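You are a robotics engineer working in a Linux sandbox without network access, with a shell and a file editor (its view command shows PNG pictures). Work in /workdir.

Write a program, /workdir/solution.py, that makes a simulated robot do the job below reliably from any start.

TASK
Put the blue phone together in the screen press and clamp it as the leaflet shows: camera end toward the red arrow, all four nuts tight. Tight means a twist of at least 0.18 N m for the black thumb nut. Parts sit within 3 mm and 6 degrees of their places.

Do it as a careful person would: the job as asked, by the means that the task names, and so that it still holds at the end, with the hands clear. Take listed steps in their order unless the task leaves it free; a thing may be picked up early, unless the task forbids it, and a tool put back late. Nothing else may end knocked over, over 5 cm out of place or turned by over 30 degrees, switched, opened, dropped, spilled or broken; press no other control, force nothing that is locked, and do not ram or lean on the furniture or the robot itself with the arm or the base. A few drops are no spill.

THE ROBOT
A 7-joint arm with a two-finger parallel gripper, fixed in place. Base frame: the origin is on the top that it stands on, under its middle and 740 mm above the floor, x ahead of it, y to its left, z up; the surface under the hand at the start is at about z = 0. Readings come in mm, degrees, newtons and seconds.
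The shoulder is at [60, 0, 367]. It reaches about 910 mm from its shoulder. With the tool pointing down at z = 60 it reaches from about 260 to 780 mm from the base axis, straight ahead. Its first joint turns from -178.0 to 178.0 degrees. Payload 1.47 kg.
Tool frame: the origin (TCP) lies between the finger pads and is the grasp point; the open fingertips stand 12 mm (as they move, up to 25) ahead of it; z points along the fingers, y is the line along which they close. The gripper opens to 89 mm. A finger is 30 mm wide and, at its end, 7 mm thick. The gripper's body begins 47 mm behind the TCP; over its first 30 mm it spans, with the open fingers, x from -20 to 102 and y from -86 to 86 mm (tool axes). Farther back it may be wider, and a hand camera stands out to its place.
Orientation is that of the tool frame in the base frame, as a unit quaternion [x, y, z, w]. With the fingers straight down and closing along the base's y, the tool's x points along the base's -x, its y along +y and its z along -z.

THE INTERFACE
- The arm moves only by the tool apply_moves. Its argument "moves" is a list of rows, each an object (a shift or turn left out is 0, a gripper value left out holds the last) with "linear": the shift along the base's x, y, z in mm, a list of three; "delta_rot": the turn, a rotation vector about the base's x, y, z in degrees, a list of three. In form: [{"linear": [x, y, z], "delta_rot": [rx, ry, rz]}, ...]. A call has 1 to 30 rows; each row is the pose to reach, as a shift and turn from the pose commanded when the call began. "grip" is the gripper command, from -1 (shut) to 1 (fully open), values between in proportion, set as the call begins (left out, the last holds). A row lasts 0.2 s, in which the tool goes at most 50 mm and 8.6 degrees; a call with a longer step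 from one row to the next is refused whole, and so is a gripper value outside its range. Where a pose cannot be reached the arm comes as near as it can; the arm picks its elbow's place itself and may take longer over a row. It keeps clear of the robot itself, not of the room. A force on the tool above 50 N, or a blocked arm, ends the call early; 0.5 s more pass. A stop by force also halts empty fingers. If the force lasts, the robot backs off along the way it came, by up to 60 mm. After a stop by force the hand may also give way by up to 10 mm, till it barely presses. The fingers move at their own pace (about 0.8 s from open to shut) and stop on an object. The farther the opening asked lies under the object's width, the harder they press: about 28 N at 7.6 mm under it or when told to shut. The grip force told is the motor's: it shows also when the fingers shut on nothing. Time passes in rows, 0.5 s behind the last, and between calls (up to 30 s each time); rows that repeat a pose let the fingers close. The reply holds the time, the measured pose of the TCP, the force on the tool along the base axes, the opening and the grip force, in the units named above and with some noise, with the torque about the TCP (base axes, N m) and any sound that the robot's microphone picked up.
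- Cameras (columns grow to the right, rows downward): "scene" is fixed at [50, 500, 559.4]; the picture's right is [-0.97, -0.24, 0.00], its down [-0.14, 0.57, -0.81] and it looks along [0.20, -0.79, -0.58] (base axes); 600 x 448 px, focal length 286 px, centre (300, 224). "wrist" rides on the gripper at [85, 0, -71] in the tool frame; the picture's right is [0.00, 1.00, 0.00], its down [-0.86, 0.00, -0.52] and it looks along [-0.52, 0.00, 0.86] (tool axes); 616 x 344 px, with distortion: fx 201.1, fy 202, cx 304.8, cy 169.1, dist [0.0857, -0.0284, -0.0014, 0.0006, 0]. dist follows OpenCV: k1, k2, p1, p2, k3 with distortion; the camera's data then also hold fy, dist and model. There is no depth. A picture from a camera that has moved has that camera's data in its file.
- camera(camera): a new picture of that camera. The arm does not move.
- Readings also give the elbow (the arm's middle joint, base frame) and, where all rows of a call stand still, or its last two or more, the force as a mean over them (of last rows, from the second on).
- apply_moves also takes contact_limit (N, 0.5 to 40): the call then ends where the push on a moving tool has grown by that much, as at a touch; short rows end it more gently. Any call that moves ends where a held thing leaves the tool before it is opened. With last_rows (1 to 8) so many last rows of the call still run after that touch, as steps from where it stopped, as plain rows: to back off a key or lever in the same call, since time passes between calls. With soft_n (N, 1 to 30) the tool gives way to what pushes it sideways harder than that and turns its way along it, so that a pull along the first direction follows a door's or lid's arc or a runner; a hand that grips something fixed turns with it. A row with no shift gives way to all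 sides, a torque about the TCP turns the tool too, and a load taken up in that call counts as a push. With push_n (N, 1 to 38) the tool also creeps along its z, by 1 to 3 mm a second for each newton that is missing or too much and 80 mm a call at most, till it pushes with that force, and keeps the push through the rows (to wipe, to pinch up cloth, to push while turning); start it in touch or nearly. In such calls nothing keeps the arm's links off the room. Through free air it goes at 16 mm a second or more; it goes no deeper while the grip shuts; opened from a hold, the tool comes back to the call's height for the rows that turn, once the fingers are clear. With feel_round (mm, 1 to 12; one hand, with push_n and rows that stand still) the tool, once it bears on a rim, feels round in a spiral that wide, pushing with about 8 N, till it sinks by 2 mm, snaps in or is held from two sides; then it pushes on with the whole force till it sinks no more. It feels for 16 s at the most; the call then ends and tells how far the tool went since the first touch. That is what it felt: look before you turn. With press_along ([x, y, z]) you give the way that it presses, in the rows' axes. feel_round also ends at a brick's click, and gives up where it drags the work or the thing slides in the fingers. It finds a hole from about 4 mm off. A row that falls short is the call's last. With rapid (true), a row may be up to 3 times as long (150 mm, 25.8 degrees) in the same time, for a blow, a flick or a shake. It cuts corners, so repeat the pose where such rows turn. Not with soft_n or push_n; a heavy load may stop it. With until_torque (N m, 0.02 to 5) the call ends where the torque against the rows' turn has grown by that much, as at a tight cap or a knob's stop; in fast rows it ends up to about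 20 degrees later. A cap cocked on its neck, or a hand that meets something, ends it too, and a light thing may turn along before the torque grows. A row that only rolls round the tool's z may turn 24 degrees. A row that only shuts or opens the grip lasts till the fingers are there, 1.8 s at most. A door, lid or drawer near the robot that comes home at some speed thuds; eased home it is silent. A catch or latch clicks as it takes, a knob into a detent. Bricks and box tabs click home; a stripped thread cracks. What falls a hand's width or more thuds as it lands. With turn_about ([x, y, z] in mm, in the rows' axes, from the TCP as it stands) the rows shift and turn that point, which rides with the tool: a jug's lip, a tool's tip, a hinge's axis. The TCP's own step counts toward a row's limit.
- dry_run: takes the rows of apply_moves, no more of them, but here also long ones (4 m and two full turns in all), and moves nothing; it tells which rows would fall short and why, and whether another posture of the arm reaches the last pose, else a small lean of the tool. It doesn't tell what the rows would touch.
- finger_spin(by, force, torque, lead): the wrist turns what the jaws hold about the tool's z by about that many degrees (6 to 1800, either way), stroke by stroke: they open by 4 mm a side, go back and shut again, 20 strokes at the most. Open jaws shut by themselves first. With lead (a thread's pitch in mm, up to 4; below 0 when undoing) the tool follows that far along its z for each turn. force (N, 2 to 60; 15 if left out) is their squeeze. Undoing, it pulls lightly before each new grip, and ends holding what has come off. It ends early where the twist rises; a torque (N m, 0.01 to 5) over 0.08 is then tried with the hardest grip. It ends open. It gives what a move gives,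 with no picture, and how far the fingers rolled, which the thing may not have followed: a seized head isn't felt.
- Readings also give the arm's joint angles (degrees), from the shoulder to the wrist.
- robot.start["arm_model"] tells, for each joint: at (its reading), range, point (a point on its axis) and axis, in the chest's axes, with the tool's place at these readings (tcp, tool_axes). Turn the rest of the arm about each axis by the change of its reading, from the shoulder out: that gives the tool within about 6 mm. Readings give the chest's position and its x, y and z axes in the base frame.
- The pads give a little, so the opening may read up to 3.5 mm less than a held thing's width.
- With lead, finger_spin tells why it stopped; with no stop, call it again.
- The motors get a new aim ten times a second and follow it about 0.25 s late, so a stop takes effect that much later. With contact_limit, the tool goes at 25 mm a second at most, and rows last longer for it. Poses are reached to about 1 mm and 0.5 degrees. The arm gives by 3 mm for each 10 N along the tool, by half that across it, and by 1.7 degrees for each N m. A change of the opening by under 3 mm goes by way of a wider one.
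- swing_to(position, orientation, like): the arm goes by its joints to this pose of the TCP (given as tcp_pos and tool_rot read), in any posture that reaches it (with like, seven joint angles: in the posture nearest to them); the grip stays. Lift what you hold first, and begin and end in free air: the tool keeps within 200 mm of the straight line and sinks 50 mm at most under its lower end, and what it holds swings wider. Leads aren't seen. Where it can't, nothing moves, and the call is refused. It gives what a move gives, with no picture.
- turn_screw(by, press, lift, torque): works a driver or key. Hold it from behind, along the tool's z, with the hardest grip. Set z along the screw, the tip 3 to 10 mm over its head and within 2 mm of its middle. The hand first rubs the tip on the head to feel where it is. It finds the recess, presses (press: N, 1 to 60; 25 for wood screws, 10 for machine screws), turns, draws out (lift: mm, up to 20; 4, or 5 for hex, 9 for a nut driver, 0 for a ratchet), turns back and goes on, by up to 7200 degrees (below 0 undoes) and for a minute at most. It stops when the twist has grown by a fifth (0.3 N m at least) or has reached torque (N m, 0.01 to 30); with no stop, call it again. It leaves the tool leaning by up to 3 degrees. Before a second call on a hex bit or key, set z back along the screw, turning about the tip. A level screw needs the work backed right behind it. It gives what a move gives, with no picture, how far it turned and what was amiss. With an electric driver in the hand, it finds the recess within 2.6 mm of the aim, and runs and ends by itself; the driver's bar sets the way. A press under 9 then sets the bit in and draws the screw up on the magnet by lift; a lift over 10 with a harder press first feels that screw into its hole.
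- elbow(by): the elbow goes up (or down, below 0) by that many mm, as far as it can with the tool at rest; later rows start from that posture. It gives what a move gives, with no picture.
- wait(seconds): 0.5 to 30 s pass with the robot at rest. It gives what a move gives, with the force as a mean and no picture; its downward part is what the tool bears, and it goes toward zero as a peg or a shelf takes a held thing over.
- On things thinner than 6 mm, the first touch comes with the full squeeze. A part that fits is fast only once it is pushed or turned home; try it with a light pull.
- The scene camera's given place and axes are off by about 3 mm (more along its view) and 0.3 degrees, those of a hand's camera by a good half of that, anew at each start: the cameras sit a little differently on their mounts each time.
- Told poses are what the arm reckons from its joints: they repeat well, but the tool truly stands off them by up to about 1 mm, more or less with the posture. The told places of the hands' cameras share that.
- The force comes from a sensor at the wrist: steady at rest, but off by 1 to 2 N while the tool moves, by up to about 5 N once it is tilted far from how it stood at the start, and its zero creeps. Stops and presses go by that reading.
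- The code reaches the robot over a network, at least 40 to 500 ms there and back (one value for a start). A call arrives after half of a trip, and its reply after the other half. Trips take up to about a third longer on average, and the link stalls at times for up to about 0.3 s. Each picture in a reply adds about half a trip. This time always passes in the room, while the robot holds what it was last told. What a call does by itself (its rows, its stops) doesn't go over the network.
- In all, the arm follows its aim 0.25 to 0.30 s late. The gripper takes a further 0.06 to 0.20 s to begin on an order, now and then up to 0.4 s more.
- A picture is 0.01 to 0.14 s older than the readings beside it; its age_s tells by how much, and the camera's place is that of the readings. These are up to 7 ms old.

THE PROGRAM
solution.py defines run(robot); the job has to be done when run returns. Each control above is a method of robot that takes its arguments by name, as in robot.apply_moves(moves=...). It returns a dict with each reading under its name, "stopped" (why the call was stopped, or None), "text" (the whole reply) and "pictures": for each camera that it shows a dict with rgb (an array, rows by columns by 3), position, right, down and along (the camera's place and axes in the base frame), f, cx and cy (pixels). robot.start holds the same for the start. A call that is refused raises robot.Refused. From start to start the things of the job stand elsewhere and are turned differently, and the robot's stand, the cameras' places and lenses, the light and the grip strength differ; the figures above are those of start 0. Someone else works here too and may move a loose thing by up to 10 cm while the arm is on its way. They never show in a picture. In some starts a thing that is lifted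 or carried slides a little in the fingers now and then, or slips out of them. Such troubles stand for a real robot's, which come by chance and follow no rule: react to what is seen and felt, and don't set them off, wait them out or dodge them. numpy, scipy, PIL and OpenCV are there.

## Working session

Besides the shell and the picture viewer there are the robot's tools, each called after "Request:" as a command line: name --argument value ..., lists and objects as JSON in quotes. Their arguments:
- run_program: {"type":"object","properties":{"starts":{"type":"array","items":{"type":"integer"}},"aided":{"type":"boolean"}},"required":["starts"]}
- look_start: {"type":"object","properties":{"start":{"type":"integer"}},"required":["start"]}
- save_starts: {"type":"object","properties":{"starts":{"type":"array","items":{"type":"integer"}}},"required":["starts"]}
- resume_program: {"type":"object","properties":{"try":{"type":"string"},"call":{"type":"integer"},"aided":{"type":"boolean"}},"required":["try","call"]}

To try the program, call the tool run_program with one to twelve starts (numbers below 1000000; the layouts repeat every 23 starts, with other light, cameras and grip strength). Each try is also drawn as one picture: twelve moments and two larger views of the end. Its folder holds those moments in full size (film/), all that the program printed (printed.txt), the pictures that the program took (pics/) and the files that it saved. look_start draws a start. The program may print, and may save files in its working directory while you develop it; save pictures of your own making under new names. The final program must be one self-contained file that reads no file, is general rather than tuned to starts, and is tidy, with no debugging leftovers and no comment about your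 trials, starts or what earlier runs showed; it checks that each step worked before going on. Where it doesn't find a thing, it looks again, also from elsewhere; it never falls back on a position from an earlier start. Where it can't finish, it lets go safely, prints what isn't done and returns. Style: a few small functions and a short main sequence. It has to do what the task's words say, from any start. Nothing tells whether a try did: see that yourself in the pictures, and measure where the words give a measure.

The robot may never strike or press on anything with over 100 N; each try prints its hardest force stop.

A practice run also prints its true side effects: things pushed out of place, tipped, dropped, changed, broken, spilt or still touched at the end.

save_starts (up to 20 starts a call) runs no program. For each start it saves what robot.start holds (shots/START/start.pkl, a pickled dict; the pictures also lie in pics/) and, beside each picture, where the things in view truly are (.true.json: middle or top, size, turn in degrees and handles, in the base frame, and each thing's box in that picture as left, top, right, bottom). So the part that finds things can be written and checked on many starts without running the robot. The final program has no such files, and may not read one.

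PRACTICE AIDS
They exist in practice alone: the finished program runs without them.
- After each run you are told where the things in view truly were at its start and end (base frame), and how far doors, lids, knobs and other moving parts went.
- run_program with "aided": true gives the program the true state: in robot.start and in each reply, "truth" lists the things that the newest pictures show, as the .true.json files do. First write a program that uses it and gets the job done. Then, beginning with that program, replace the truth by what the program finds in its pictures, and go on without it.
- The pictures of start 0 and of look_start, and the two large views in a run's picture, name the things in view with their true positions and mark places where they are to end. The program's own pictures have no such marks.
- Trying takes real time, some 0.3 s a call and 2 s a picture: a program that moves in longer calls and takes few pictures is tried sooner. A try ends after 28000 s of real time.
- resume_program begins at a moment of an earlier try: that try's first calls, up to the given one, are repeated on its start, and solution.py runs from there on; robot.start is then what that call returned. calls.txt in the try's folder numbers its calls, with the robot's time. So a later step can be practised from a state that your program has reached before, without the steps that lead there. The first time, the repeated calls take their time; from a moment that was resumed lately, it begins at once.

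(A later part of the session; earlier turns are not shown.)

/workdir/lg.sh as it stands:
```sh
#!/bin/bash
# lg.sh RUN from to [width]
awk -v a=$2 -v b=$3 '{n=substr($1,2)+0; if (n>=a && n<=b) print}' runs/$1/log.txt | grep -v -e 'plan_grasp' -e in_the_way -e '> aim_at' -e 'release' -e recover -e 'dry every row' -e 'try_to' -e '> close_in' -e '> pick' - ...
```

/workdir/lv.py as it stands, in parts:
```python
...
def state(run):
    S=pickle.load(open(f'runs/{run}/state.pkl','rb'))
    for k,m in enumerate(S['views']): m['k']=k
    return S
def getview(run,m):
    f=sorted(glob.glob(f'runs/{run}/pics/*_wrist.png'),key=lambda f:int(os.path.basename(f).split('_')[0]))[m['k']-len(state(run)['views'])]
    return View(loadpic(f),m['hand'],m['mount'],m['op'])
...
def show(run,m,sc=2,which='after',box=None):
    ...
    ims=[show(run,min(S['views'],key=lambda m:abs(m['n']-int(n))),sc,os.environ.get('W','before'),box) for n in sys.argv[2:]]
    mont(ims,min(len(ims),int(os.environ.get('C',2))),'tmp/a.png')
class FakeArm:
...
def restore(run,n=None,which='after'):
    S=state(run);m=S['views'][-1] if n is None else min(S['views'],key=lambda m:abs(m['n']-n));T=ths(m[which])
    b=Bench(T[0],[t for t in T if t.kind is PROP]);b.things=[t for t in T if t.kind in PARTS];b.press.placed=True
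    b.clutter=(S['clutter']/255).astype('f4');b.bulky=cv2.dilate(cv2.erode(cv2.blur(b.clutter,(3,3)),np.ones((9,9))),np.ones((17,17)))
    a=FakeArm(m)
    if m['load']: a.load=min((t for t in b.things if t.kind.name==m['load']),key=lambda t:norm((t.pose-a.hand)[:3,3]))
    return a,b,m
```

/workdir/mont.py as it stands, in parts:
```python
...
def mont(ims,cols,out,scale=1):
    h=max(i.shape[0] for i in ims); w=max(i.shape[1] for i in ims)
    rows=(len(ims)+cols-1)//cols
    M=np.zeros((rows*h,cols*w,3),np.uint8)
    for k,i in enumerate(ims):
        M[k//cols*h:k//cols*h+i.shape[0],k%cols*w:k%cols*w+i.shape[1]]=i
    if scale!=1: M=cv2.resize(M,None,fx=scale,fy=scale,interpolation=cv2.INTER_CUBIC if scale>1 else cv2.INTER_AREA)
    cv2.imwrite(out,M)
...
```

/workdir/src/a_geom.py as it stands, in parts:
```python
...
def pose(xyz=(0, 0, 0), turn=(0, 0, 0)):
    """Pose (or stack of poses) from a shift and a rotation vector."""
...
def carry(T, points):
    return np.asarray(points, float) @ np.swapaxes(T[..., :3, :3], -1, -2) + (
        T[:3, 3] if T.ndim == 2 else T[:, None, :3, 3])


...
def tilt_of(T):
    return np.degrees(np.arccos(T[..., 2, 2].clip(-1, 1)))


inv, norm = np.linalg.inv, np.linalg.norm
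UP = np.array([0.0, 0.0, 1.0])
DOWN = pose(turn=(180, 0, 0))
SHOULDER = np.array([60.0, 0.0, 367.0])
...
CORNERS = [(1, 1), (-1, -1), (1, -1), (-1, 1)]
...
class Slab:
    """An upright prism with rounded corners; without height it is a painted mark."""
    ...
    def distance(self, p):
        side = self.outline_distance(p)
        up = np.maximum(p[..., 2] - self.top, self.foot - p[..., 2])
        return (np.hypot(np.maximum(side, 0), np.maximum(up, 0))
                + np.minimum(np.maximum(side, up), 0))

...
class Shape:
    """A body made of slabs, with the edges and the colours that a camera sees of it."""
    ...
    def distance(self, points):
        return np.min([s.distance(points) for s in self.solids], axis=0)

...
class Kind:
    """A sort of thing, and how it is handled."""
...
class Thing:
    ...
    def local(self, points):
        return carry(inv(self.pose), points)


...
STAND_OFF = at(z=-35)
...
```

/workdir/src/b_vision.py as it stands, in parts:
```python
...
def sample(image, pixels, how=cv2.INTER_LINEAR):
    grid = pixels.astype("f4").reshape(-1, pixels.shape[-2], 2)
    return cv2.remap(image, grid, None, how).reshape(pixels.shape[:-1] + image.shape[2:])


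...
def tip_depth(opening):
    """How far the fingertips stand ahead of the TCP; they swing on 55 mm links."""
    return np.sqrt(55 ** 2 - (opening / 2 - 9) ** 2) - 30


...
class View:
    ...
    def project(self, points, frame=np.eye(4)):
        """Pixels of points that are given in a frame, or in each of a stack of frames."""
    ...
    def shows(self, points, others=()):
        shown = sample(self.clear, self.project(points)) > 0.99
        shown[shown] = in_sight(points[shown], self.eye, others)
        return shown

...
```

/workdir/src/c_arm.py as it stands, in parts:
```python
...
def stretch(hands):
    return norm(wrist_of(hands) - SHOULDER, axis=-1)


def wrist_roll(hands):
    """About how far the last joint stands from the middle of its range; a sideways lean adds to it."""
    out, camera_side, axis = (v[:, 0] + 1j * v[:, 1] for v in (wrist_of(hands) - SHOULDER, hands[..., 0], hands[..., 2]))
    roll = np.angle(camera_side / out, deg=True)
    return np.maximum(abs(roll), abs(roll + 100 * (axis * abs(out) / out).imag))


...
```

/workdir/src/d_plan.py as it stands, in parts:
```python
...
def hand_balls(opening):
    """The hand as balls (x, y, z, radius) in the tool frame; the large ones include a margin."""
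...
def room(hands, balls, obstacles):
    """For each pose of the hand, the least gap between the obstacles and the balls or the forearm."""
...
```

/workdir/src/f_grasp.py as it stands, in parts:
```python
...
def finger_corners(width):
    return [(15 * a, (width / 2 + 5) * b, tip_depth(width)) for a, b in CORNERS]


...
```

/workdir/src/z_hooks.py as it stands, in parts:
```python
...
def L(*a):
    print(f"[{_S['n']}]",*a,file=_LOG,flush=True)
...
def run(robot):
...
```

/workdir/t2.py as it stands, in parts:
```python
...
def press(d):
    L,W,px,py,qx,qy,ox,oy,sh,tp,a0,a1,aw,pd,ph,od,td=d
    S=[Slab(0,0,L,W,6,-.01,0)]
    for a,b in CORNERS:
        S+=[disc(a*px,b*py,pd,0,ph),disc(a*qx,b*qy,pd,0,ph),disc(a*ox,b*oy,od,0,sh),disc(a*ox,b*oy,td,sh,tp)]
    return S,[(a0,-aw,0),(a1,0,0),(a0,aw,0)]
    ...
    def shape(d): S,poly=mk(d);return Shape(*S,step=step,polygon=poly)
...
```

Request:
run_program --starts '[0,2,3,5,7,11]' --aided true

```text
start 0: the program ran to its end; ended at 2323 s after 841 calls; force stops 0; side effects: none; picture: runs/020_start0/film.png
truly, at the start (base frame, mm): cream corner block middle [431.0, 74.0, 11.0], turned 61.0 degrees; cream corner block middle [474.0, 261.0, 11.0], turned -175.0 degrees; cream corner block middle [461.0, 120.0, 11.0], turned -156.0 degrees; cream corner block middle [539.0, 235.0, 11.0], turned -149.0 degrees; red press pad middle [323.0, -252.0, 4.0], turned 44.0 degrees; red press pad middle [369.0, -16.0, 4.0], turned -145.0 degrees; blue phone body middle [574.0, -293.0, 4.0], turned 50.0 degrees; small main board middle [769.0, -262.0, 7.0], turned -54.0 degrees; slim black battery middle [668.0, -218.0, 2.0], turned -36.0 degrees; white touch screen middle [670.0, -330.0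, 10.0], turned 45.0 degrees; clear press plate middle [592.0, -35.0, 16.0], turned -58.0 degrees; yellow buffer middle [483.0, 50.0, 5.0], turned -89.0 degrees; yellow buffer middle [519.0, 125.0, 5.0], turned -112.0 degrees; yellow buffer middle [435.0, 173.0, 5.0], turned -120.0 degrees; yellow buffer middle [382.0, 113.0, 5.0], turned -13.0 degrees; black thumb nut middle [717.0, -116.0, 7.0], turned -140.0 degrees
truly, at the end (base frame, mm): cream corner block middle [553.0, -174.0, 23.0], turned -45.0 degrees; cream corner block middle [430.0, -130.0, 23.0], turned 135.0 degrees; cream corner block middle [469.0, -91.0, 23.0], turned 46.0 degrees; cream corner block middle [514.0, -213.0, 23.0], turned -135.0 degrees; red press pad middle [492.0, -153.0, 34.0], turned 135.0 degrees; clear press plate middle [492.0, -152.0, 54.0], turned 135.0 degrees; black thumb nut middle [581.0, -185.0, 62.0], turned 76.0 degrees; black thumb nut middle [524.0, -241.0, 62.0], turned -97.0 degrees; black thumb nut middle [402.0, -120.0, 62.0], turned -30.0 degrees; black thumb nut middle [459.0, -63.0, 62.0], turned -107.0 degrees; black dust cap middle [268.0, 128.0, 14.0], turned -45.0 degrees; press leaflet middle [736.0, 92.0, 133.0], turned -45.0 degrees; black dust cap middle [237.0, 159.0, 14.0], turned -45.0 degrees; white cell spacer middle [166.0, 117.0, 6.0], turned -43.0 degrees; blue button cap middle [207.0, 189.0, 14.0], turned -45.0 degrees
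[184] the corner block is not where it seemed to be
[755] the fingers missed the thumb nut
The phone is assembled and clamped.
calls 841 pics 163 cpu 260 wall 2321

start 2: the program ran to its end; ended at 2247 s after 1161 calls; force stops 0; side effects: none; picture: runs/020_start2/film.png
truly, at the start (base frame, mm): cream corner block middle [356.0, -102.0, 11.0], turned 59.0 degrees; cream corner block middle [384.0, -240.0, 11.0], turned 83.0 degrees; cream corner block middle [418.0, -61.0, 11.0], turned 108.0 degrees; cream corner block middle [482.0, -129.0, 11.0], turned -129.0 degrees; red press pad middle [225.0, -246.0, 4.0], turned -5.0 degrees; red press pad middle [236.0, -113.0, 4.0], turned -5.0 degrees; blue phone body middle [231.0, -573.0, 4.0], turned 89.0 degrees; small main board middle [346.0, -661.0, 9.0], turned -89.0 degrees; slim black battery middle [310.0, -573.0, 11.0], turned -75.0 degrees; white touch screen middle [195.0, -655.0, 10.0], turned 1.0 degrees; clear press plate middle [338.0, -414.0, 16.0], turned -88.0 degrees; yellow buffer middle [257.0, -361.0, 5.0], turned -106.0 degrees; yellow buffer middle [339.0, -210.0, 5.0], turned -4.0 degrees; yellow buffer middle [50.0, -311.0, 5.0], turned -8.0 degrees; yellow buffer middle [414.0, -123.0, 5.0], turned 32.0 degrees; black thumb nut middle [42.0, -489.0, 7.0], turned -96.0 degrees
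truly, at the end (base frame, mm): cream corner block middle [217.0, -464.0, 23.0], turned -90.0 degrees; cream corner block middle [163.0, -346.0, 23.0], turned 90.0 degrees; cream corner block middle [163.0, -464.0, 23.0], turned -180.0 degrees; cream corner block middle [218.0, -346.0, 23.0], turned 0.0 degrees; red press pad middle [190.0, -404.0, 16.0], turned 90.0 degrees; red press pad middle [191.0, -405.0, 34.0], turned 90.0 degrees; blue phone body middle [190.0, -404.0, 24.0], turned -90.0 degrees; clear press plate middle [191.0, -406.0, 54.0], turned -90.0 degrees; yellow buffer middle [230.0, -319.0, 51.0], turned -160.0 degrees; black thumb nut middle [230.0, -491.0, 62.0], turned 24.0 degrees; black thumb nut middle [504.0, -662.0, 7.0], turned -75.0 degrees; black thumb nut middle [150.0, -319.0, 62.0], turned 162.0 degrees; black thumb nut middle [150.0, -491.0, 62.0], turned 145.0 degrees; black dust cap middle [230.0, -49.0, 14.0], turned -90.0 degrees; press leaflet middle [534.0, -405.0, 133.0], turned -90.0 degrees; black dust cap middle [230.0, -5.0, 14.0], turned -90.0 degrees
[171] the fingers missed the corner block
[202] the corner block is not where it seemed to be
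[510] the battery slipped out of the fingers
[583] the fingers missed the battery
[607] the fingers missed the battery
[715] the fingers missed the press pad
[731] the press pad has slid in the fingers
[759] the press pad has slid in the fingers
[800] the press plate slipped out of the fingers
[928] the buffer has moved
[947] the buffer slipped out of the fingers
[1113] no way to take the thumb nut
[1116] no way to take the thumb nut
[1119] no way to take the thumb nut
[1122] no way to take the thumb nut
[1125] no way to take the thumb nut
[1128] no way to take the thumb nut
[1131] no way to take the thumb nut
[1134] no way to take the thumb nut
[1137] no way to take the thumb nut
[1140] no way to take the thumb nut
[1143] no way to take the thumb nut
[1146] no way to take the thumb nut
[1149] no way to take the thumb nut
[1152] no way to take the thumb nut
[1155] no way to take the thumb nut
[1158] no way to take the thumb nut
Stopped: no way to take the thumb nut. Not done: fit a thumb nut, try a nut for tightness, try a nut for tightness, try a nut for tightness, try a nut for tightness.
calls 1161 pics 220 cpu 323 wall 2354

start 3: the program ran to its end; ended at 871 s after 462 calls; force stops 0; side effects: none; picture: runs/020_start3/film.png
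truly, at the start (base frame, mm): cream corner block middle [160.0, 465.0, 11.0], turned -14.0 degrees; cream corner block middle [379.0, 465.0, 11.0], turned 105.0 degrees; cream corner block middle [524.0, 401.0, 11.0], turned -3.0 degrees; cream corner block middle [375.0, 392.0, 11.0], turned 73.0 degrees; red press pad middle [242.0, 308.0, 4.0], turned -14.0 degrees; red press pad middle [263.0, 399.0, 4.0], turned 2.0 degrees; blue phone body middle [285.0, -185.0, 4.0], turned 178.0 degrees; small main board middle [372.0, -97.0, 12.0], turned -85.0 degrees; slim black battery middle [392.0, 6.0, 10.0], turned -97.0 degrees; white touch screen middle [231.0, -102.0, 10.0], turned 3.0 degrees; clear press plate middle [389.0, 178.0, 16.0], turned -98.0 degrees; yellow buffer middle [73.0, 448.0, 5.0], turned 87.0 degrees; yellow buffer middle [353.0, 325.0, 5.0], turned -3.0 degrees; yellow buffer middle [439.0, 405.0, 5.0], turned -12.0 degrees; yellow buffer middle [120.0, 252.0, 5.0], turned -170.0 degrees; black thumb nut middle [434.0, -66.0, 7.0], turned 144.0 degrees
truly, at the end (base frame, mm): cream corner block middle [268.0, 86.0, 23.0], turned -90.0 degrees; cream corner block middle [213.0, 204.0, 23.0], turned 90.0 degrees; cream corner block middle [268.0, 204.0, 23.0], turned 0.0 degrees; cream corner block middle [213.0, 86.0, 23.0], turned -180.0 degrees; red press pad middle [242.0, 308.0, 4.0], turned -14.0 degrees; red press pad middle [240.0, 145.0, 16.0], turned 90.0 degrees; blue phone body middle [240.0, 145.0, 24.0], turned -90.0 degrees; small main board middle [372.0, -97.0, 12.0], turned -85.0 degrees; slim black battery middle [240.0, 159.0, 24.0], turned -90.0 degrees; white touch screen middle [231.0, -102.0, 10.0], turned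 3.0 degrees; clear press plate middle [389.0, 178.0, 16.0], turned -98.0 degrees; yellow buffer middle [73.0, 448.0, 5.0], turned 87.0 degrees; yellow buffer middle [353.0, 325.0, 5.0], turned -3.0 degrees; yellow buffer middle [439.0, 405.0, 5.0], turned -12.0 degrees; yellow buffer middle [120.0, 252.0, 5.0], turned -170.0 degrees; black thumb nut middle [434.0, -66.0, 7.0], turned 144.0 degrees
[365] the battery is gone
[417] no way to take the battery
[421] no way to take the battery
[424] no way to take the battery
[427] no way to take the battery
[430] no way to take the battery
[433] no way to take the battery
[436] no way to take the battery
[439] no way to take the battery
[442] no way to take the battery
[445] no way to take the battery
[448] no way to take the battery
[451] no way to take the battery
[455] no way to take the battery
[458] no way to take the battery
Stopped: no way to take the battery. Not done: fit a battery, fit a main board, fit a touch screen, fit a press pad, fit a press plate, fit a buffer, fit a buffer, fit a buffer, fit a buffer, fit a thumb nut, fit a thumb nut, fit a thumb nut, fit a thumb nut, try a nut for tightness, try a nut for tightness, try a nut for tightness, try a nut for tightness.
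calls 462 pics 119 cpu 197 wall 997

start 5: the program ran to its end; ended at 1210 s after 735 calls; force stops 0; side effects: none; picture: runs/020_start5/film.png
truly, at the start (base frame, mm): cream corner block middle [351.0, 157.0, 11.0], turned -79.0 degrees; cream corner block middle [391.0, -220.0, 11.0], turned -43.0 degrees; cream corner block middle [408.0, 212.0, 11.0], turned 110.0 degrees; cream corner block middle [464.0, 289.0, 11.0], turned -97.0 degrees; red press pad middle [342.0, -89.0, 4.0], turned 67.0 degrees; red press pad middle [400.0, 99.0, 4.0], turned 47.0 degrees; blue phone body middle [477.0, -425.0, 4.0], turned -58.0 degrees; small main board middle [779.0, -222.0, 10.0], turned -37.0 degrees; slim black battery middle [656.0, -199.0, 2.0], turned -59.0 degrees; white touch screen middle [545.0, -391.0, 6.0], turned 28.0 degrees; clear press plate middle [587.0, -40.0, 16.0], turned -48.0 degrees; yellow buffer middle [474.0, 49.0, 5.0], turned -133.0 degrees; yellow buffer middle [230.0, -64.0, 5.0], turned 174.0 degrees; yellow buffer middle [515.0, 101.0, 5.0], turned 71.0 degrees; yellow buffer middle [498.0, 148.0, 5.0], turned 107.0 degrees; black thumb nut middle [747.0, -126.0, 7.0], turned -62.0 degrees
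truly, at the end (base frame, mm): cream corner block middle [430.0, -130.0, 23.0], turned 135.0 degrees; cream corner block middle [469.0, -91.0, 23.0], turned 45.0 degrees; cream corner block middle [552.0, -175.0, 23.0], turned -45.0 degrees; cream corner block middle [513.0, -213.0, 23.0], turned -135.0 degrees; red press pad middle [342.0, -89.0, 4.0], turned 67.0 degrees; red press pad middle [492.0, -152.0, 16.0], turned -45.0 degrees; blue phone body middle [491.0, -151.0, 24.0], turned -45.0 degrees; small main board middle [779.0, -222.0, 10.0], turned -37.0 degrees; slim black battery middle [481.0, -141.0, 24.0], turned -44.0 degrees; white touch screen middle [343.0, -320.0, 1.0], turned 48.0 degrees; clear press plate middle [587.0, -40.0, 16.0], turned -48.0 degrees; yellow buffer middle [474.0, 49.0, 5.0], turned -133.0 degrees; yellow buffer middle [230.0, -64.0, 5.0], turned 174.0 degrees; yellow buffer middle [515.0, 101.0, 5.0], turned 71.0 degrees; yellow buffer middle [498.0, 148.0, 5.0], turned 107.0 degrees; black thumb nut middle [747.0, -126.0, 7.0], turned -62.0 degrees
[295] the phone body slipped out of the fingers
[321] the phone body has slid in the fingers
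[324] the phone body slipped out of the fingers
[391] the battery slipped out of the fingers
[463] the fingers missed the main board
[479] the fingers missed the main board
[503] the main board has moved
[519] the fingers missed the main board
[535] the fingers missed the main board
[551] the fingers missed the main board
[573] the fingers missed the main board
[589] the fingers missed the main board
[603] the main board has moved
[635] the fingers missed the main board
[651] the fingers missed the main board
[667] the fingers missed the main board
[676] the main board has moved
[703] the fingers missed the main board
[719] the fingers missed the main board
[730] the fingers missed the main board
Stopped: the fingers missed the main board. Not done: fit a main board, fit a touch screen, fit a press pad, fit a press plate, fit a buffer, fit a buffer, fit a buffer, fit a buffer, fit a thumb nut, fit a thumb nut, fit a thumb nut, fit a thumb nut, try a nut for tightness, try a nut for tightness, try a nut for tightness, try a nut for tightness.
calls 735 pics 153 cpu 216 wall 1321

start 7: the program ran to its end; ended at 1954 s after 721 calls; force stops 4, the hardest at 60 N; side effects: none; picture: runs/020_start7/film.png
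truly, at the start (base frame, mm): cream corner block middle [354.0, 164.0, 11.0], turned 130.0 degrees; cream corner block middle [336.0, 115.0, 11.0], turned 130.0 degrees; cream corner block middle [400.0, 145.0, 11.0], turned 40.0 degrees; cream corner block middle [370.0, 313.0, 11.0], turned -67.0 degrees; red press pad middle [266.0, -158.0, 4.0], turned -153.0 degrees; red press pad middle [263.0, 6.0, 4.0], turned 60.0 degrees; blue phone body middle [569.0, -197.0, 4.0], turned -141.0 degrees; small main board middle [714.0, -176.0, 8.0], turned -25.0 degrees; slim black battery middle [630.0, -95.0, 11.0], turned -47.0 degrees; white touch screen middle [599.0, -260.0, 10.0], turned 45.0 degrees; clear press plate middle [527.0, 18.0, 16.0], turned -45.0 degrees; yellow buffer middle [600.0, 55.0, 5.0], turned 119.0 degrees; yellow buffer middle [479.0, -191.0, 5.0], turned 178.0 degrees; yellow buffer middle [253.0, 216.0, 5.0], turned 32.0 degrees; yellow buffer middle [368.0, 45.0, 5.0], turned 39.0 degrees; black thumb nut middle [667.0, -30.0, 7.0], turned -38.0 degrees
truly, at the end (base frame, mm): cream corner block middle [482.0, -104.0, 23.0], turned -45.0 degrees; cream corner block middle [360.0, -59.0, 23.0], turned 135.0 degrees; cream corner block middle [443.0, -143.0, 23.0], turned -135.0 degrees; cream corner block middle [399.0, -20.0, 23.0], turned 45.0 degrees; red press pad middle [421.0, -82.0, 16.0], turned 135.0 degrees; red press pad middle [421.0, -81.0, 34.0], turned 135.0 degrees; blue phone body middle [421.0, -81.0, 24.0], turned -45.0 degrees; clear press plate middle [420.0, -82.0, 54.0], turned -45.0 degrees; yellow buffer middle [388.0, 7.0, 51.0], turned -137.0 degrees; black thumb nut middle [510.0, -114.0, 62.0], turned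 -162.0 degrees; black thumb nut middle [332.0, -49.0, 64.0], turned 16.0 degrees; black thumb nut middle [453.0, -170.0, 62.0], turned 92.0 degrees; press leaflet middle [664.0, 162.0, 133.0], turned -45.0 degrees; white cell spacer middle [95.0, 187.0, 6.0], turned -43.0 degrees
[608] something is in the way of the hand
[612] something is in the way of the hand
[668] no way to take the thumb nut
[671] no way to take the thumb nut
[674] no way to take the thumb nut
[677] no way to take the thumb nut
[680] no way to take the thumb nut
[683] no way to take the thumb nut
[686] no way to take the thumb nut
[689] no way to take the thumb nut
[692] no way to take the thumb nut
[695] no way to take the thumb nut
[700] the thumb nut is not where it seemed to be
[704] no way to take the thumb nut
[708] no way to take the thumb nut
[712] no way to take the thumb nut
[715] no way to take the thumb nut
[718] no way to take the thumb nut
Stopped: no way to take the thumb nut. Not done: fit a thumb nut, try a nut for tightness, try a nut for tightness, try a nut for tightness, try a nut for tightness.
calls 721 pics 150 cpu 265 wall 2086

start 11: the program ran to its end; ended at 2597 s after 1314 calls; force stops 1, the hardest at 50 N; side effects: none; picture: runs/020_start11/film.png
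truly, at the start (base frame, mm): cream corner block middle [356.0, -68.0, 11.0], turned -139.0 degrees; cream corner block middle [428.0, -185.0, 11.0], turned -86.0 degrees; cream corner block middle [528.0, -96.0, 11.0], turned 120.0 degrees; cream corner block middle [91.0, -209.0, 11.0], turned -121.0 degrees; red press pad middle [268.0, -189.0, 4.0], turned -10.0 degrees; red press pad middle [243.0, -72.0, 4.0], turned 19.0 degrees; blue phone body middle [82.0, -484.0, 4.0], turned -162.0 degrees; small main board middle [426.0, -602.0, 3.0], turned -78.0 degrees; slim black battery middle [261.0, -518.0, 2.0], turned -79.0 degrees; white touch screen middle [240.0, -606.0, 10.0], turned -2.0 degrees; clear press plate middle [397.0, -354.0, 16.0], turned -88.0 degrees; yellow buffer middle [149.0, -380.0, 5.0], turned 36.0 degrees; yellow buffer middle [315.0, 17.0, 5.0], turned 91.0 degrees; yellow buffer middle [383.0, -126.0, 5.0], turned -124.0 degrees; yellow buffer middle [361.0, -184.0, 5.0], turned 13.0 degrees; black thumb nut middle [458.0, -488.0, 7.0], turned -88.0 degrees
truly, at the end (base frame, mm): cream corner block middle [212.0, -296.0, 23.0], turned 90.0 degrees; cream corner block middle [212.0, -414.0, 23.0], turned 180.0 degrees; cream corner block middle [267.0, -296.0, 23.0], turned 0.0 degrees; cream corner block middle [268.0, -414.0, 23.0], turned -90.0 degrees; red press pad middle [240.0, -356.0, 16.0], turned -90.0 degrees; red press pad middle [240.0, -355.0, 34.0], turned -90.0 degrees; blue phone body middle [239.0, -356.0, 24.0], turned -90.0 degrees; white touch screen middle [240.0, -355.0, 29.0], turned -90.0 degrees; clear press plate middle [239.0, -355.0, 54.0], turned -90.0 degrees; yellow buffer middle [200.0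, -441.0, 51.0], turned 96.0 degrees; yellow buffer middle [280.0, -269.0, 51.0], turned 46.0 degrees; yellow buffer middle [200.0, -270.0, 51.0], turned 176.0 degrees; yellow buffer middle [280.0, -442.0, 51.0], turned -2.0 degrees; black thumb nut middle [200.0, -441.0, 62.0], turned -37.0 degrees; black thumb nut middle [617.0, -601.0, 7.0], turned 7.0 degrees; black thumb nut middle [280.0, -441.0, 62.0], turned 176.0 degrees
[292] the phone body slipped out of the fingers
[341] the battery has moved
[360] the battery slipped out of the fingers
[401] the battery may have toppled
[472] the fingers missed the battery
[488] the fingers missed the battery
[711] something is in the way of the hand
[721] the buffer has moved
[737] the fingers missed the buffer
[746] the buffer has moved
[760] the buffer has moved
[774] something is in the way of the hand
[784] something is in the way of the hand
[795] the fingers missed the buffer
[804] something is in the way of the hand
[815] the fingers missed the buffer
[827] the fingers missed the buffer
[839] the fingers missed the buffer
[851] the fingers missed the buffer
[987] no way to take the thumb nut
[991] the thumb nut is not where it seemed to be
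[1026] the thumb nut is not where it seemed to be
[1304] something is in the way of the hand
[1312] the thumb nut is not where it seemed to be
 line 1019, in look_at
    return arm.look()
           ~~~~~~~~^^
  File "solution.py", line 1652, in _look2
    v=_look(s);v.n=_S['n']
  File "solution.py", line 845, in look
    picture = self.robot.camera(camera="wrist")["pictures"]["wrist"]
              ~~~~~~~~~~~~~~~~~^^^^^^^^^^^^^^^^
  File "solution.py", line 1638, in f
    if _S['n']-_S.get('fill',_S['n'])>330: raise RuntimeError('dev cap')
                                           ^^^^^^^^^^^^^^^^^^^^^^^^^^^^^
RuntimeError: dev cap

calls 1314 pics 272 cpu 355 wall 2672
```

```bash
cd /workdir; ./lg.sh 020_start0 745 756 150; echo; ./lg.sh 020_start0 806 841 170 | grep -e spin -e tighten | grep -v '>' 
```

```text
[746] mv 13 {} 1946.0 [814.5,-164.9,80.2] F [1.1,0.3,0.8] op 88.8 0.0 j57 0 -22 
[747] look (877.1,-155.1,171.0 y-82.8 t163.7)
[747] < inspect [ nut(875.0,-159.4,-0.1 y0.0 t0.0)s0.90] nut(875.1,-159.3,-0.1 y-0.0 t0.0)s0.72
[748] mv 3 {'grip': -0.15} 1951.3 [814.4,-164.7,79.6] F [1.0,0.3,0.6] op 37.9 0.1 j57 0 -22 
[750] mv 7 {} 1954.2 [842.0,-159.4,71.6] F [1.1,0.1,0.8] op 37.9 0.0 j57 3 -23 
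[751] mv 1 {'cl': 6} 1955.7 [841.7,-158.8,57.0] F [0.7,0.4,0.3] op 37.9 0.1 j57 3 -24 
[752] look (861.1,-157.6,166.0 y-90.1 t171.5)
[752] < close_in {hand=(864.4,-159.0,29.7 y-0.0 t140.0) width=26 opening=33 direct=False cost=10.20} nut(875.0,-159.0,-0.0 y-0.0 t0.0)s0.90
[753] mv 3 {'grip': -0.26} 1958.4 [841.4,-159.1,56.7] F [0.7,0.3,0.4] op 33.2 0.0 j57 3 -24 
[754] mv 12 {'cl': 4} 1961.9 [862.5,-159.1,33.5] F [0.9,0.4,0.3] op 33.2 0.1 j57 3 -23 row 12: touch
[755] mv 2 {} 1963.2 [840.8,-158.7,55.3] F [1.1,1.0,0.5] op 32.8 0.2 j57 3 -24 
[755] ! pick Setback('the fingers missed the thumb nut')

[806] finger_spin 0 {'by': 1800,'lead': 1.0,'torque': 0.25} 2183.5 [458.1,-63.1,83.9] F [0.8,0.7,0.5] op 38.4 0.1 j57 42 165 fingers rolled: 900.0; strokes: 6
[807] finger_spin 0 {'by': 1800,'lead': 1.0,'torque': 0.25} 2216.6 [458.8,-62.9,83.5] F [0.8,0.3,0.5] op 38.8 0.3 j57 14 34 fingers rolled: 190.0; strokes: 4; stopped: th
[808] < spin_tight True
[818] finger_spin 0 {'by': 1800,'lead': 1.0,'torque': 0.25} 2250.6 [580.7,-184.9,83.5] F [0.7,0.7,0.1] op 39.6 0.1 j57 5 6 fingers rolled: 1.0; strokes: 2; stopped: the t
[819] < spin_tight True
[819] < tighten True
[824] finger_spin 0 {'by': 1800,'lead': 1.0,'torque': 0.25} 2271.8 [402.3,-119.4,82.9] F [1.0,0.5,0.4] op 38.8 0.1 j57 3 -2 fingers rolled: 1.0; strokes: 2; stopped: the 
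[825] < spin_tight True
[825] < tighten True
[830] finger_spin 0 {'by': 1800,'lead': 1.0,'torque': 0.25} 2293.1 [523.9,-241.4,84.0] F [0.8,0.2,0.3] op 38.4 0.1 j57 9 5 fingers rolled: 2.0; strokes: 2; stopped: the t
[831] < spin_tight True
[831] < tighten True
[836] finger_spin 0 {'by': 1800,'lead': 1.0,'torque': 0.25} 2315.0 [459.1,-63.3,82.9] F [0.9,0.5,0.4] op 39.6 0.1 j57 5 19 fingers rolled: 1.0; strokes: 2; stopped: the t
[837] < spin_tight True
[837] < tighten True
```

```bash
cd /workdir && cat > mv.py <<'EOF'
"""mv.py run:n[:x,y] ... crops round the image middle; env SC,C,W,H(alf sizes)"""
from lv import *
sc=float(os.environ.get('SC',1.6));hx,hy=eval(os.environ.get('H','125,95'));ims=[]
for s in sys.argv[1:]:
    run,n,*c=s.split(':');run=[os.path.basename(r) for r in glob.glob('runs/0'+run.replace('s','_start'))][0]
    m=min(state(run)['views'],key=lambda m:abs(m['n']-int(n)));x,y=eval(c[0]) if c else (305,max(hy,115))
    ims.append(cv2.resize(show(run,m,sc,os.environ.get('W','after'),(x-hx,y-hy,x+hx,y+hy)),(int(2*hx*sc),int(2*hy*sc))))
mont(ims,min(len(ims),int(os.environ.get('C',4))),'tmp/a.png')
EOF
python3 mv.py 20s2:1113 20s7:668 20s11:987 20s3:365 20s3:417 20s5:455 20s11:711 20s7:608; for r in 2:1113 7:668 11:987; do grep "^\[${r#*:}\] < inspect" runs/020_start${r%:*}/log.txt; done
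```

```text
[1113] < inspect [ nut(504.1,-662.0,-0.1 y-0.0 t0.0)s0.78] nut(504.9,-661.7,-0.2 y-0.0 t0.0)s0.69 cpu 2.6
[668] < inspect [ nut(858.7,-12.4,-0.1 y0.0 t0.0)s0.52] nut(858.7,-12.3,-0.1 y-0.0 t0.0)s0.79 cpu 1.7
[987] < inspect [ nut(617.3,-600.1,-0.2 y0.0 t0.0)s0.72] nut(617.2,-600.6,0.0 y0.0 t0.0)s0.62 cpu 2.7
```

View /workdir/tmp/a.png

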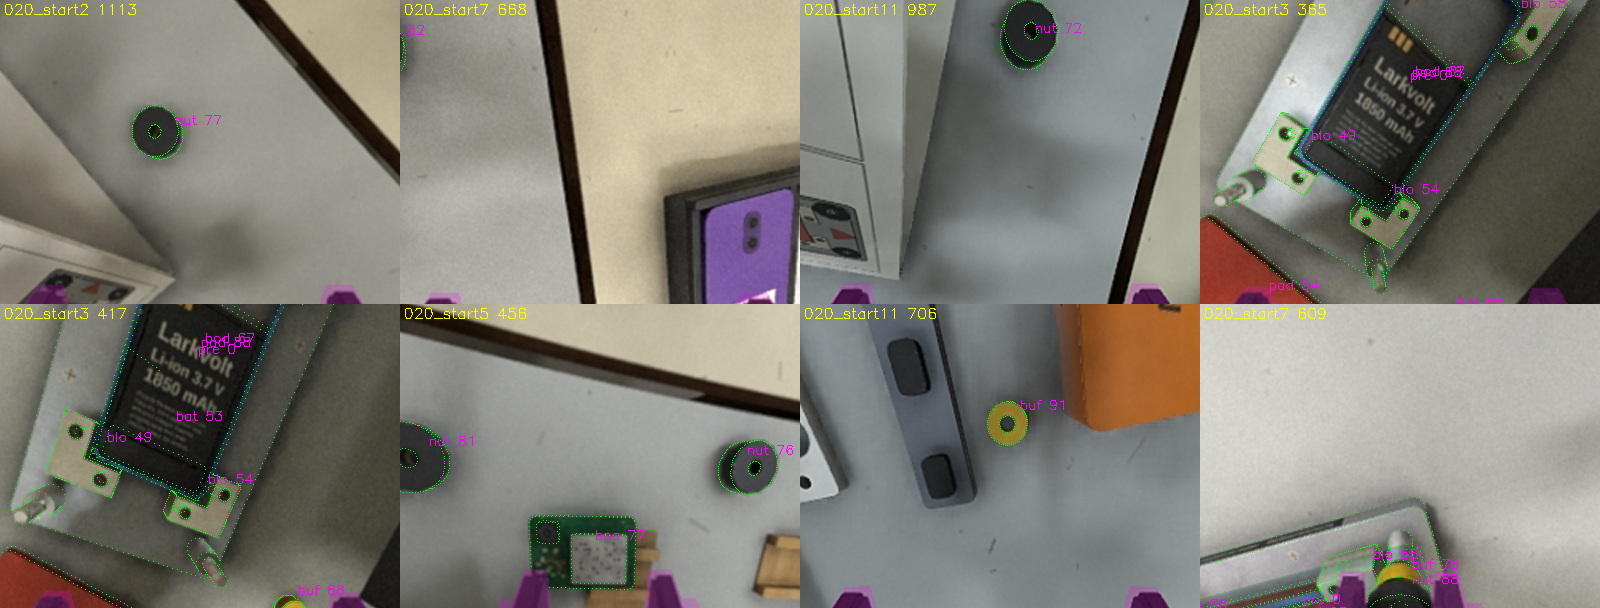

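```bash
cd /workdir && cat > t16.py <<'EOF'
from lv import *
for run,n,xy in (('020_start2',1113,(504,-662)),('020_start7',668,(858,-12)),('020_start11',987,(617,-600)),('020_start0',747,(875,-159))):
    a,b,m=restore(run,n);t=min(b.things,key=lambda t:norm(t.pose[:2,3]-xy))
    print(run,'press frame',b.press.local(t.pose[:3,3]),'leaflets',[b.press.local(carry(l.pose,(0,-150,0))) for l in b.screens[2:]],'wall',b.press.local(b.screens[1].pose[:3,3]))
    N=40000;r=np.random.default_rng(0);d=r.uniform(0,360,N);roll=r.uniform(-35,35,N);p=r.uniform(-40,68,N)
    H=t.pose@pose(3*UP,np.outer(d,UP))@DOWN@pose(turn=np.outer(roll,(1,0,0)))@pose(turn=np.outer(p,(0,1,0)))@pose(np.outer(np.sign(p)*7,(1,0,0))-tip_depth(26)*UP)
    H[:,2,3]-=np.minimum(carry(H,finger_corners(26))[...,2].min(1)-1,0)
    st=np.maximum(stretch(H),stretch(H@STAND_OFF));k=st<655;H,d,roll,p,st=H[k],d[k],roll[k],p[k],st[k]
    G=np.array([np.minimum(room(H,hand_balls(33),[o]),room(H@STAND_OFF,hand_balls(33),[o])) for o in b.screens[1:]]);g=G.min(0);wr=wrist_roll(H)
    for name,k in (('now',(abs(roll)<21)&(p<48)&(st<644)&(wr<160)),('pitch',(abs(roll)<21)&(st<644)&(wr<160)),('pitch,roll7',(abs(roll)<7)&(st<644)&(wr<160)),('all',st<644),('650',(abs(roll)<21)&(p<48)&(st<650))):
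        if k.any(): i=np.flatnonzero(k)[g[k].argmax()];print('  ',name,(g[k]>0).sum(),'best gap',G[:,i],'roll %.0f pitch %.0f wr %.0f st %.0f'%(roll[i],p[i],wr[i],st[i]))
EOF
python3 t16.py; python3 - <<'EOF'
import json,glob,numpy as np
# where do far things lie, in the press frame, over the layouts
for s in range(23):
    T={}
    for f in glob.glob(f'/workdir/shots/{s}/pics/*.true.json'):
        d=json.load(open(f));d=d['things'] if isinstance(d,dict) else d
        for t in d:
            c=t.get('centre',t.get('middle'))
            if c: T[(t['name'],tuple(c))]=t
    print(s,[int(np.hypot(c[0]-60,c[1])) for (n,c) in T if 'thumb' in n],end='; ')
EOF
```

```text
020_start2 press frame [256.69 313.58  -0.13] leaflets [array([-613.35,  234.58,    0.1 ]), array([ -1.18, 249.46,   1.22])] wall [-613.14  383.64    0.  ]
   now 0 best gap [23.47 23.47 -1.29] roll 20 pitch 42 wr 80 st 642
   pitch 0 best gap [23.47 23.47 -1.29] roll 20 pitch 42 wr 80 st 642
   pitch,roll7 0 best gap [17.49 17.49 -5.84] roll 4 pitch 62 wr 131 st 644
   all 225 best gap [22.1 22.1 22.1] roll 34 pitch 1 wr 45 st 638
   650 0 best gap [29.15 29.15 -0.65] roll 20 pitch 18 wr 16 st 647
020_start7 press frame [261.19 357.92  -0.07] leaflets [array([-607.52,  238.12,    0.22]), array([  0.43, 247.48,   0.87])] wall [-607.03  388.09    0.07]
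   now 0 best gap [24.33 24.33 -4.27] roll 19 pitch 41 wr 78 st 643
   pitch 0 best gap [18.35 18.35 -1.9 ] roll 20 pitch 53 wr 95 st 644
   pitch,roll7 0 best gap [19.93 19.93 -7.48] roll -6 pitch 57 wr 151 st 643
   all 45 best gap [21.02 21.02  9.22] roll 35 pitch 25 wr 43 st 643
   650 0 best gap [24.09 24.09 -2.19] roll 17 pitch 43 wr 90 st 650
020_start11 press frame [246.82 375.47  -0.16] leaflets [array([  0.16, 248.63,   0.85]), array([-610.32,  238.68,    1.12])] wall [  0.6  398.7   -0.01]
   now 0 best gap [ 21.63 -29.73  21.63] roll 20 pitch 47 wr 62 st 638
   pitch 0 best gap [ 18.38 -28.97  18.38] roll 17 pitch 55 wr 83 st 643
   pitch,roll7 0 best gap [ 21.88 -32.16  21.88] roll 7 pitch 54 wr 99 st 644
   all 0 best gap [ 14.11 -20.28  14.11] roll 34 pitch 50 wr 57 st 641
   650 0 best gap [ 23.74 -27.42  23.74] roll 20 pitch 41 wr 62 st 646
020_start0 press frame [276.12 266.23  -0.1 ] leaflets [array([-610.08,  238.72,    0.59]), array([  0.28, 250.34,   1.21])] wall [-609.89  388.12    0.08]
   now 322 best gap [25.23 25.23 25.23] roll 20 pitch 37 wr 26 st 644
   pitch 729 best gap [25.23 25.23 25.23] roll 20 pitch 37 wr 26 st 644
   pitch,roll7 191 best gap [23.44 23.44 23.44] roll 6 pitch 51 wr 77 st 642
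   all 1797 best gap [26.22 26.22 26.22] roll 25 pitch 26 wr 43 st 642
   650 519 best gap [26.34 26.34 26.24] roll 20 pitch 34 wr 24 st 649
0 [667]; 1 [483]; 2 [489]; 3 [379]; 4 [732]; 5 [698]; 6 [743]; 7 [607]; 8 [625]; 9 [647]; 10 [582]; 11 [629]; 12 [733]; 13 [609]; 14 [510]; 15 [694]; 16 [493]; 17 [762]; 18 [738]; 19 [573, 622, 492]; 20 [301]; 21 [371]; 22 [801]; 
```

```bash
cd /workdir && SC=1.25 H=305,170 C=2 python3 mv.py 20s11:987:305,170 20s7:668:305,170 20s2:1119:305,170 20s11:706:305,170
```

```text
(no output)
```

View /workdir/tmp/a.png

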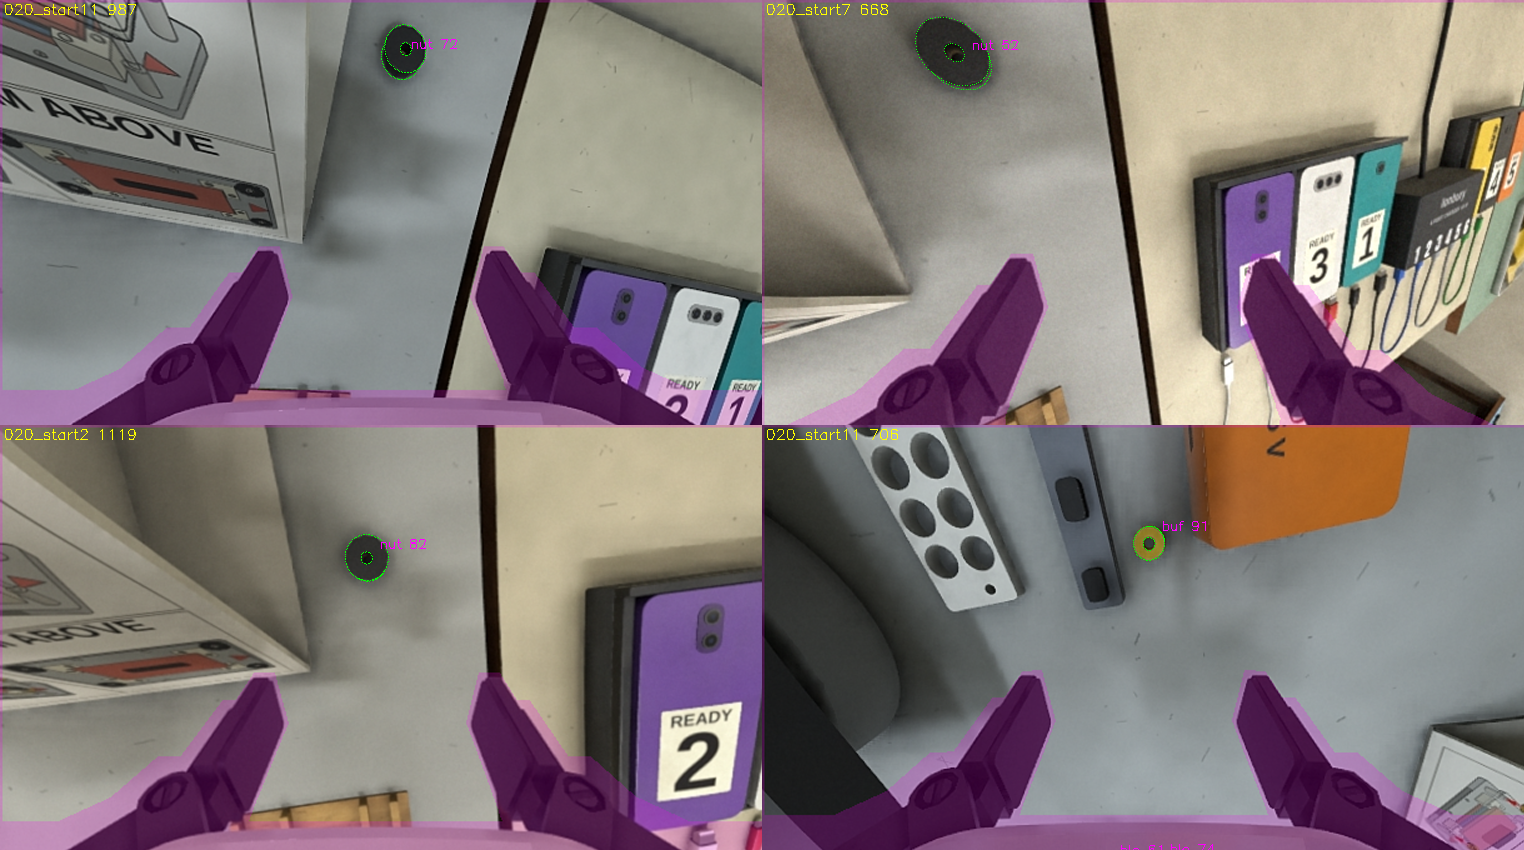

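```bash
cd /workdir && cat > t17.py <<'EOF'
from lv import *
R=pose(turn=Rotation.random(150000,random_state=0).as_rotvec(degrees=True));R=R[R[:,2,2]<-.25]
for run,n,xy in (('020_start11',987,(617,-600)),('020_start7',668,(858,-12)),('020_start0',747,(875,-159))):
  a,b,m=restore(run,n);t=min(b.things,key=lambda t:norm(t.pose[:2,3]-xy));print(run,b.press.local(SHOULDER))
  for P in (b.press.local(t.pose[:3,3]),(235,350,0),(235,390,0),(280,390,0)):
    top=carry(b.press.pose,P)+14*UP;out=[]
    for op in (0,):
        C=np.array([(14*x,(op/2+6)*y,tip_depth(op)) for x,y in CORNERS]);c=carry(R,C);low=c[np.arange(len(R)),c[...,2].argmin(1)]
        H=R.copy();H[:,:3,3]=top-low;H=H[(stretch(H)<646)&(wrist_roll(H)<160)]
        if not len(H): out.append('unreach');continue
        g=room(H,hand_balls(op),b.screens);i=g.argmax();B=hand_balls(op)
        lf=min(b.screens[2:],key=lambda l:norm(l.pose[:3,3]-top));gb=lf.kind.shape.distance(lf.local(carry(H[i],B[:,:3])))-B[:,3]
        out.append(f'n {(g>0).sum()} best {g[i]:.1f} elev {tilt_of(H[i])-90:.0f} wr {wrist_roll(H[i:i+1])[0]:.0f} ball {B[gb.argmin()]} {gb.min():.1f}')
    print('  ',np.round(P[:2]),'r %.0f'%norm((top-SHOULDER)[:2]),*out)
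EOF
python3 t17.py; python3 - <<'EOF'
import pickle
d=pickle.load(open('/workdir/shots/0/start.pkl','rb'));print(d['arm_model'])
EOF
```

```text
020_start11 [-355.6  -179.33  367.  ]
   [247. 375.] r 819 n 0 best -8.9 elev 30 wr 37 ball [ -32.    0. -100.   28.] -8.9
   [235 350] r 793 n 35 best 10.8 elev 39 wr 37 ball [   0.  -22. -100.   42.] 10.8
   [235 390] r 820 n 0 best -21.6 elev 28 wr 39 ball [   0.  -22. -100.   42.] -21.6
   [280 390] r 853 n 0 best -26.2 elev 26 wr 67 ball [ -32.    0. -100.   28.] -26.2
020_start7 [-312.87 -197.59  367.01]
   [261. 358.] r 799 n 281 best 21.2 elev 40 wr 45 ball [ -32.    0. -100.   28.] 21.2
   [235 350] r 775 n 107 best 17.1 elev 36 wr 45 ball [  0. -38. -70.  26.] 18.0
   [235 390] r 803 n 0 best -11.8 elev 23 wr 62 ball [ -32.    0. -100.   28.] -11.8
   [280 390] r 835 n 5 best 2.7 elev 24 wr 38 ball [   0.  -22. -100.   42.] 2.7
020_start0 [-412.47 -197.8   367.07]
   [276. 266.] r 830 n 3127 best 30.0 elev 40 wr 115 ball [  0.   -18.   -35.74  18.  ] 34.1
   [235 350] r 848 n 0 best -17.0 elev 30 wr 58 ball [  0.    25.   -55.74  22.  ] -17.0
   [235 390] r 875 unreach
   [280 390] r 908 unreach
{'at': [-41.94, -5.5, 5.43, 128.77, 0.62, 56.7, 143.12], 'range': [[-175.0, 175.0], [-116.0, 118.0], [-175.0, 175.0], [-3.0, 181.0], [-175.0, 175.0], [-95.0, 178.0], [-175.0, 175.0]], 'point': [[60.0, 0.0, 0.0], [60.0, 0.0, 0.0], [39.1, 18.8, 291.7], [81.1, -12.3, 296.7], [344.7, -209.0, 173.5], [344.7, -209.0, 173.5], [405.5, -254.6, 76.5]], 'axis': [[0.0, 0.0, 1.0], [0.6683, 0.7439, 0.0], [-0.0713, 0.0641, 0.9954], [0.5953, 0.8034, -0.0091], [0.6686, -0.5016, -0.5489], [0.6001, 0.7999, 0.0], [0.0, -0.0001, -1.0]], 'slides': [False, False, False, False, False, False, False], 'tcp': [405.5, -254.6, -73.3], 'tool_axes': [[-1.0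, 0.0, 0.0], [0.0, 1.0, -0.0001], [0.0, -0.0001, -1.0]]}
```

```bash
cd /workdir && cat > t18.py <<'EOF'
from lv import *
ims=[]
for run,ns in (('020_start11',(960,1010)),('020_start7',(660,720))):
    a,b,m=restore(run,ns[0])
    xs,ys=np.arange(-480,420,1.2),np.arange(560,150,-1.2);G=carry(b.press.pose,np.stack([*np.meshgrid(xs,ys),np.zeros((len(ys),len(xs)))],-1))
    ms=[m for m in state(run)['views'] if m['n']<160 or ns[0]<m['n']<ns[1]];vs=[getview(run,m) for m in ms]
    tot=0;W=0
    lf=[Thing(Kind('l',Shape(Slab(0,0,424,304,0,-4,0),step=30)),l.pose) for l in b.screens[2:]]
    for v in vs:
        r=v.eye-G;w=((r[...,2]/norm(r,axis=2))**16*v.shows(G,lf))[...,None];tot=tot+w*sample(v.rgb,v.project(G));W=W+w
    im=(tot/(W+1e-14))[:,:,::-1].astype('u1').copy()
    for y in range(200,560,50): cv2.putText(im,'- %d'%y,(700,int((560-y)/1.2)+4),0,.4,(0,0,255),1)
    for x in range(-400,420,100): cv2.putText(im,'|%d'%x,(int((x+480)/1.2),335),0,.4,(0,0,255),1)
    ims.append(im)
mont(ims,2,'tmp/a.png')
EOF
python3 t18.py; ls runs/020_start11/film/; python3 - <<'EOF'
import cv2,glob,numpy as np
a=cv2.imread('/workdir/tmp/a.png');L=[]
for s in (11,3):
    im=cv2.imread(glob.glob(f'/workdir/shots/{s}/pics/*scene.png')[0]);L.append(cv2.resize(im[:340],(a.shape[1]//2,425),interpolation=2))
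cv2.imwrite('/workdir/tmp/a.png',np.r_[a,np.concatenate(L,1)])
EOF
```

```text
00_0s.png
01_55s.png
02_136s.png
03_221s.png
04_348s.png
05_544s.png
06_833s.png
07_1027s.png
08_1262s.png
09_1574s.png
10_2248s.png
11_2597s.png
```

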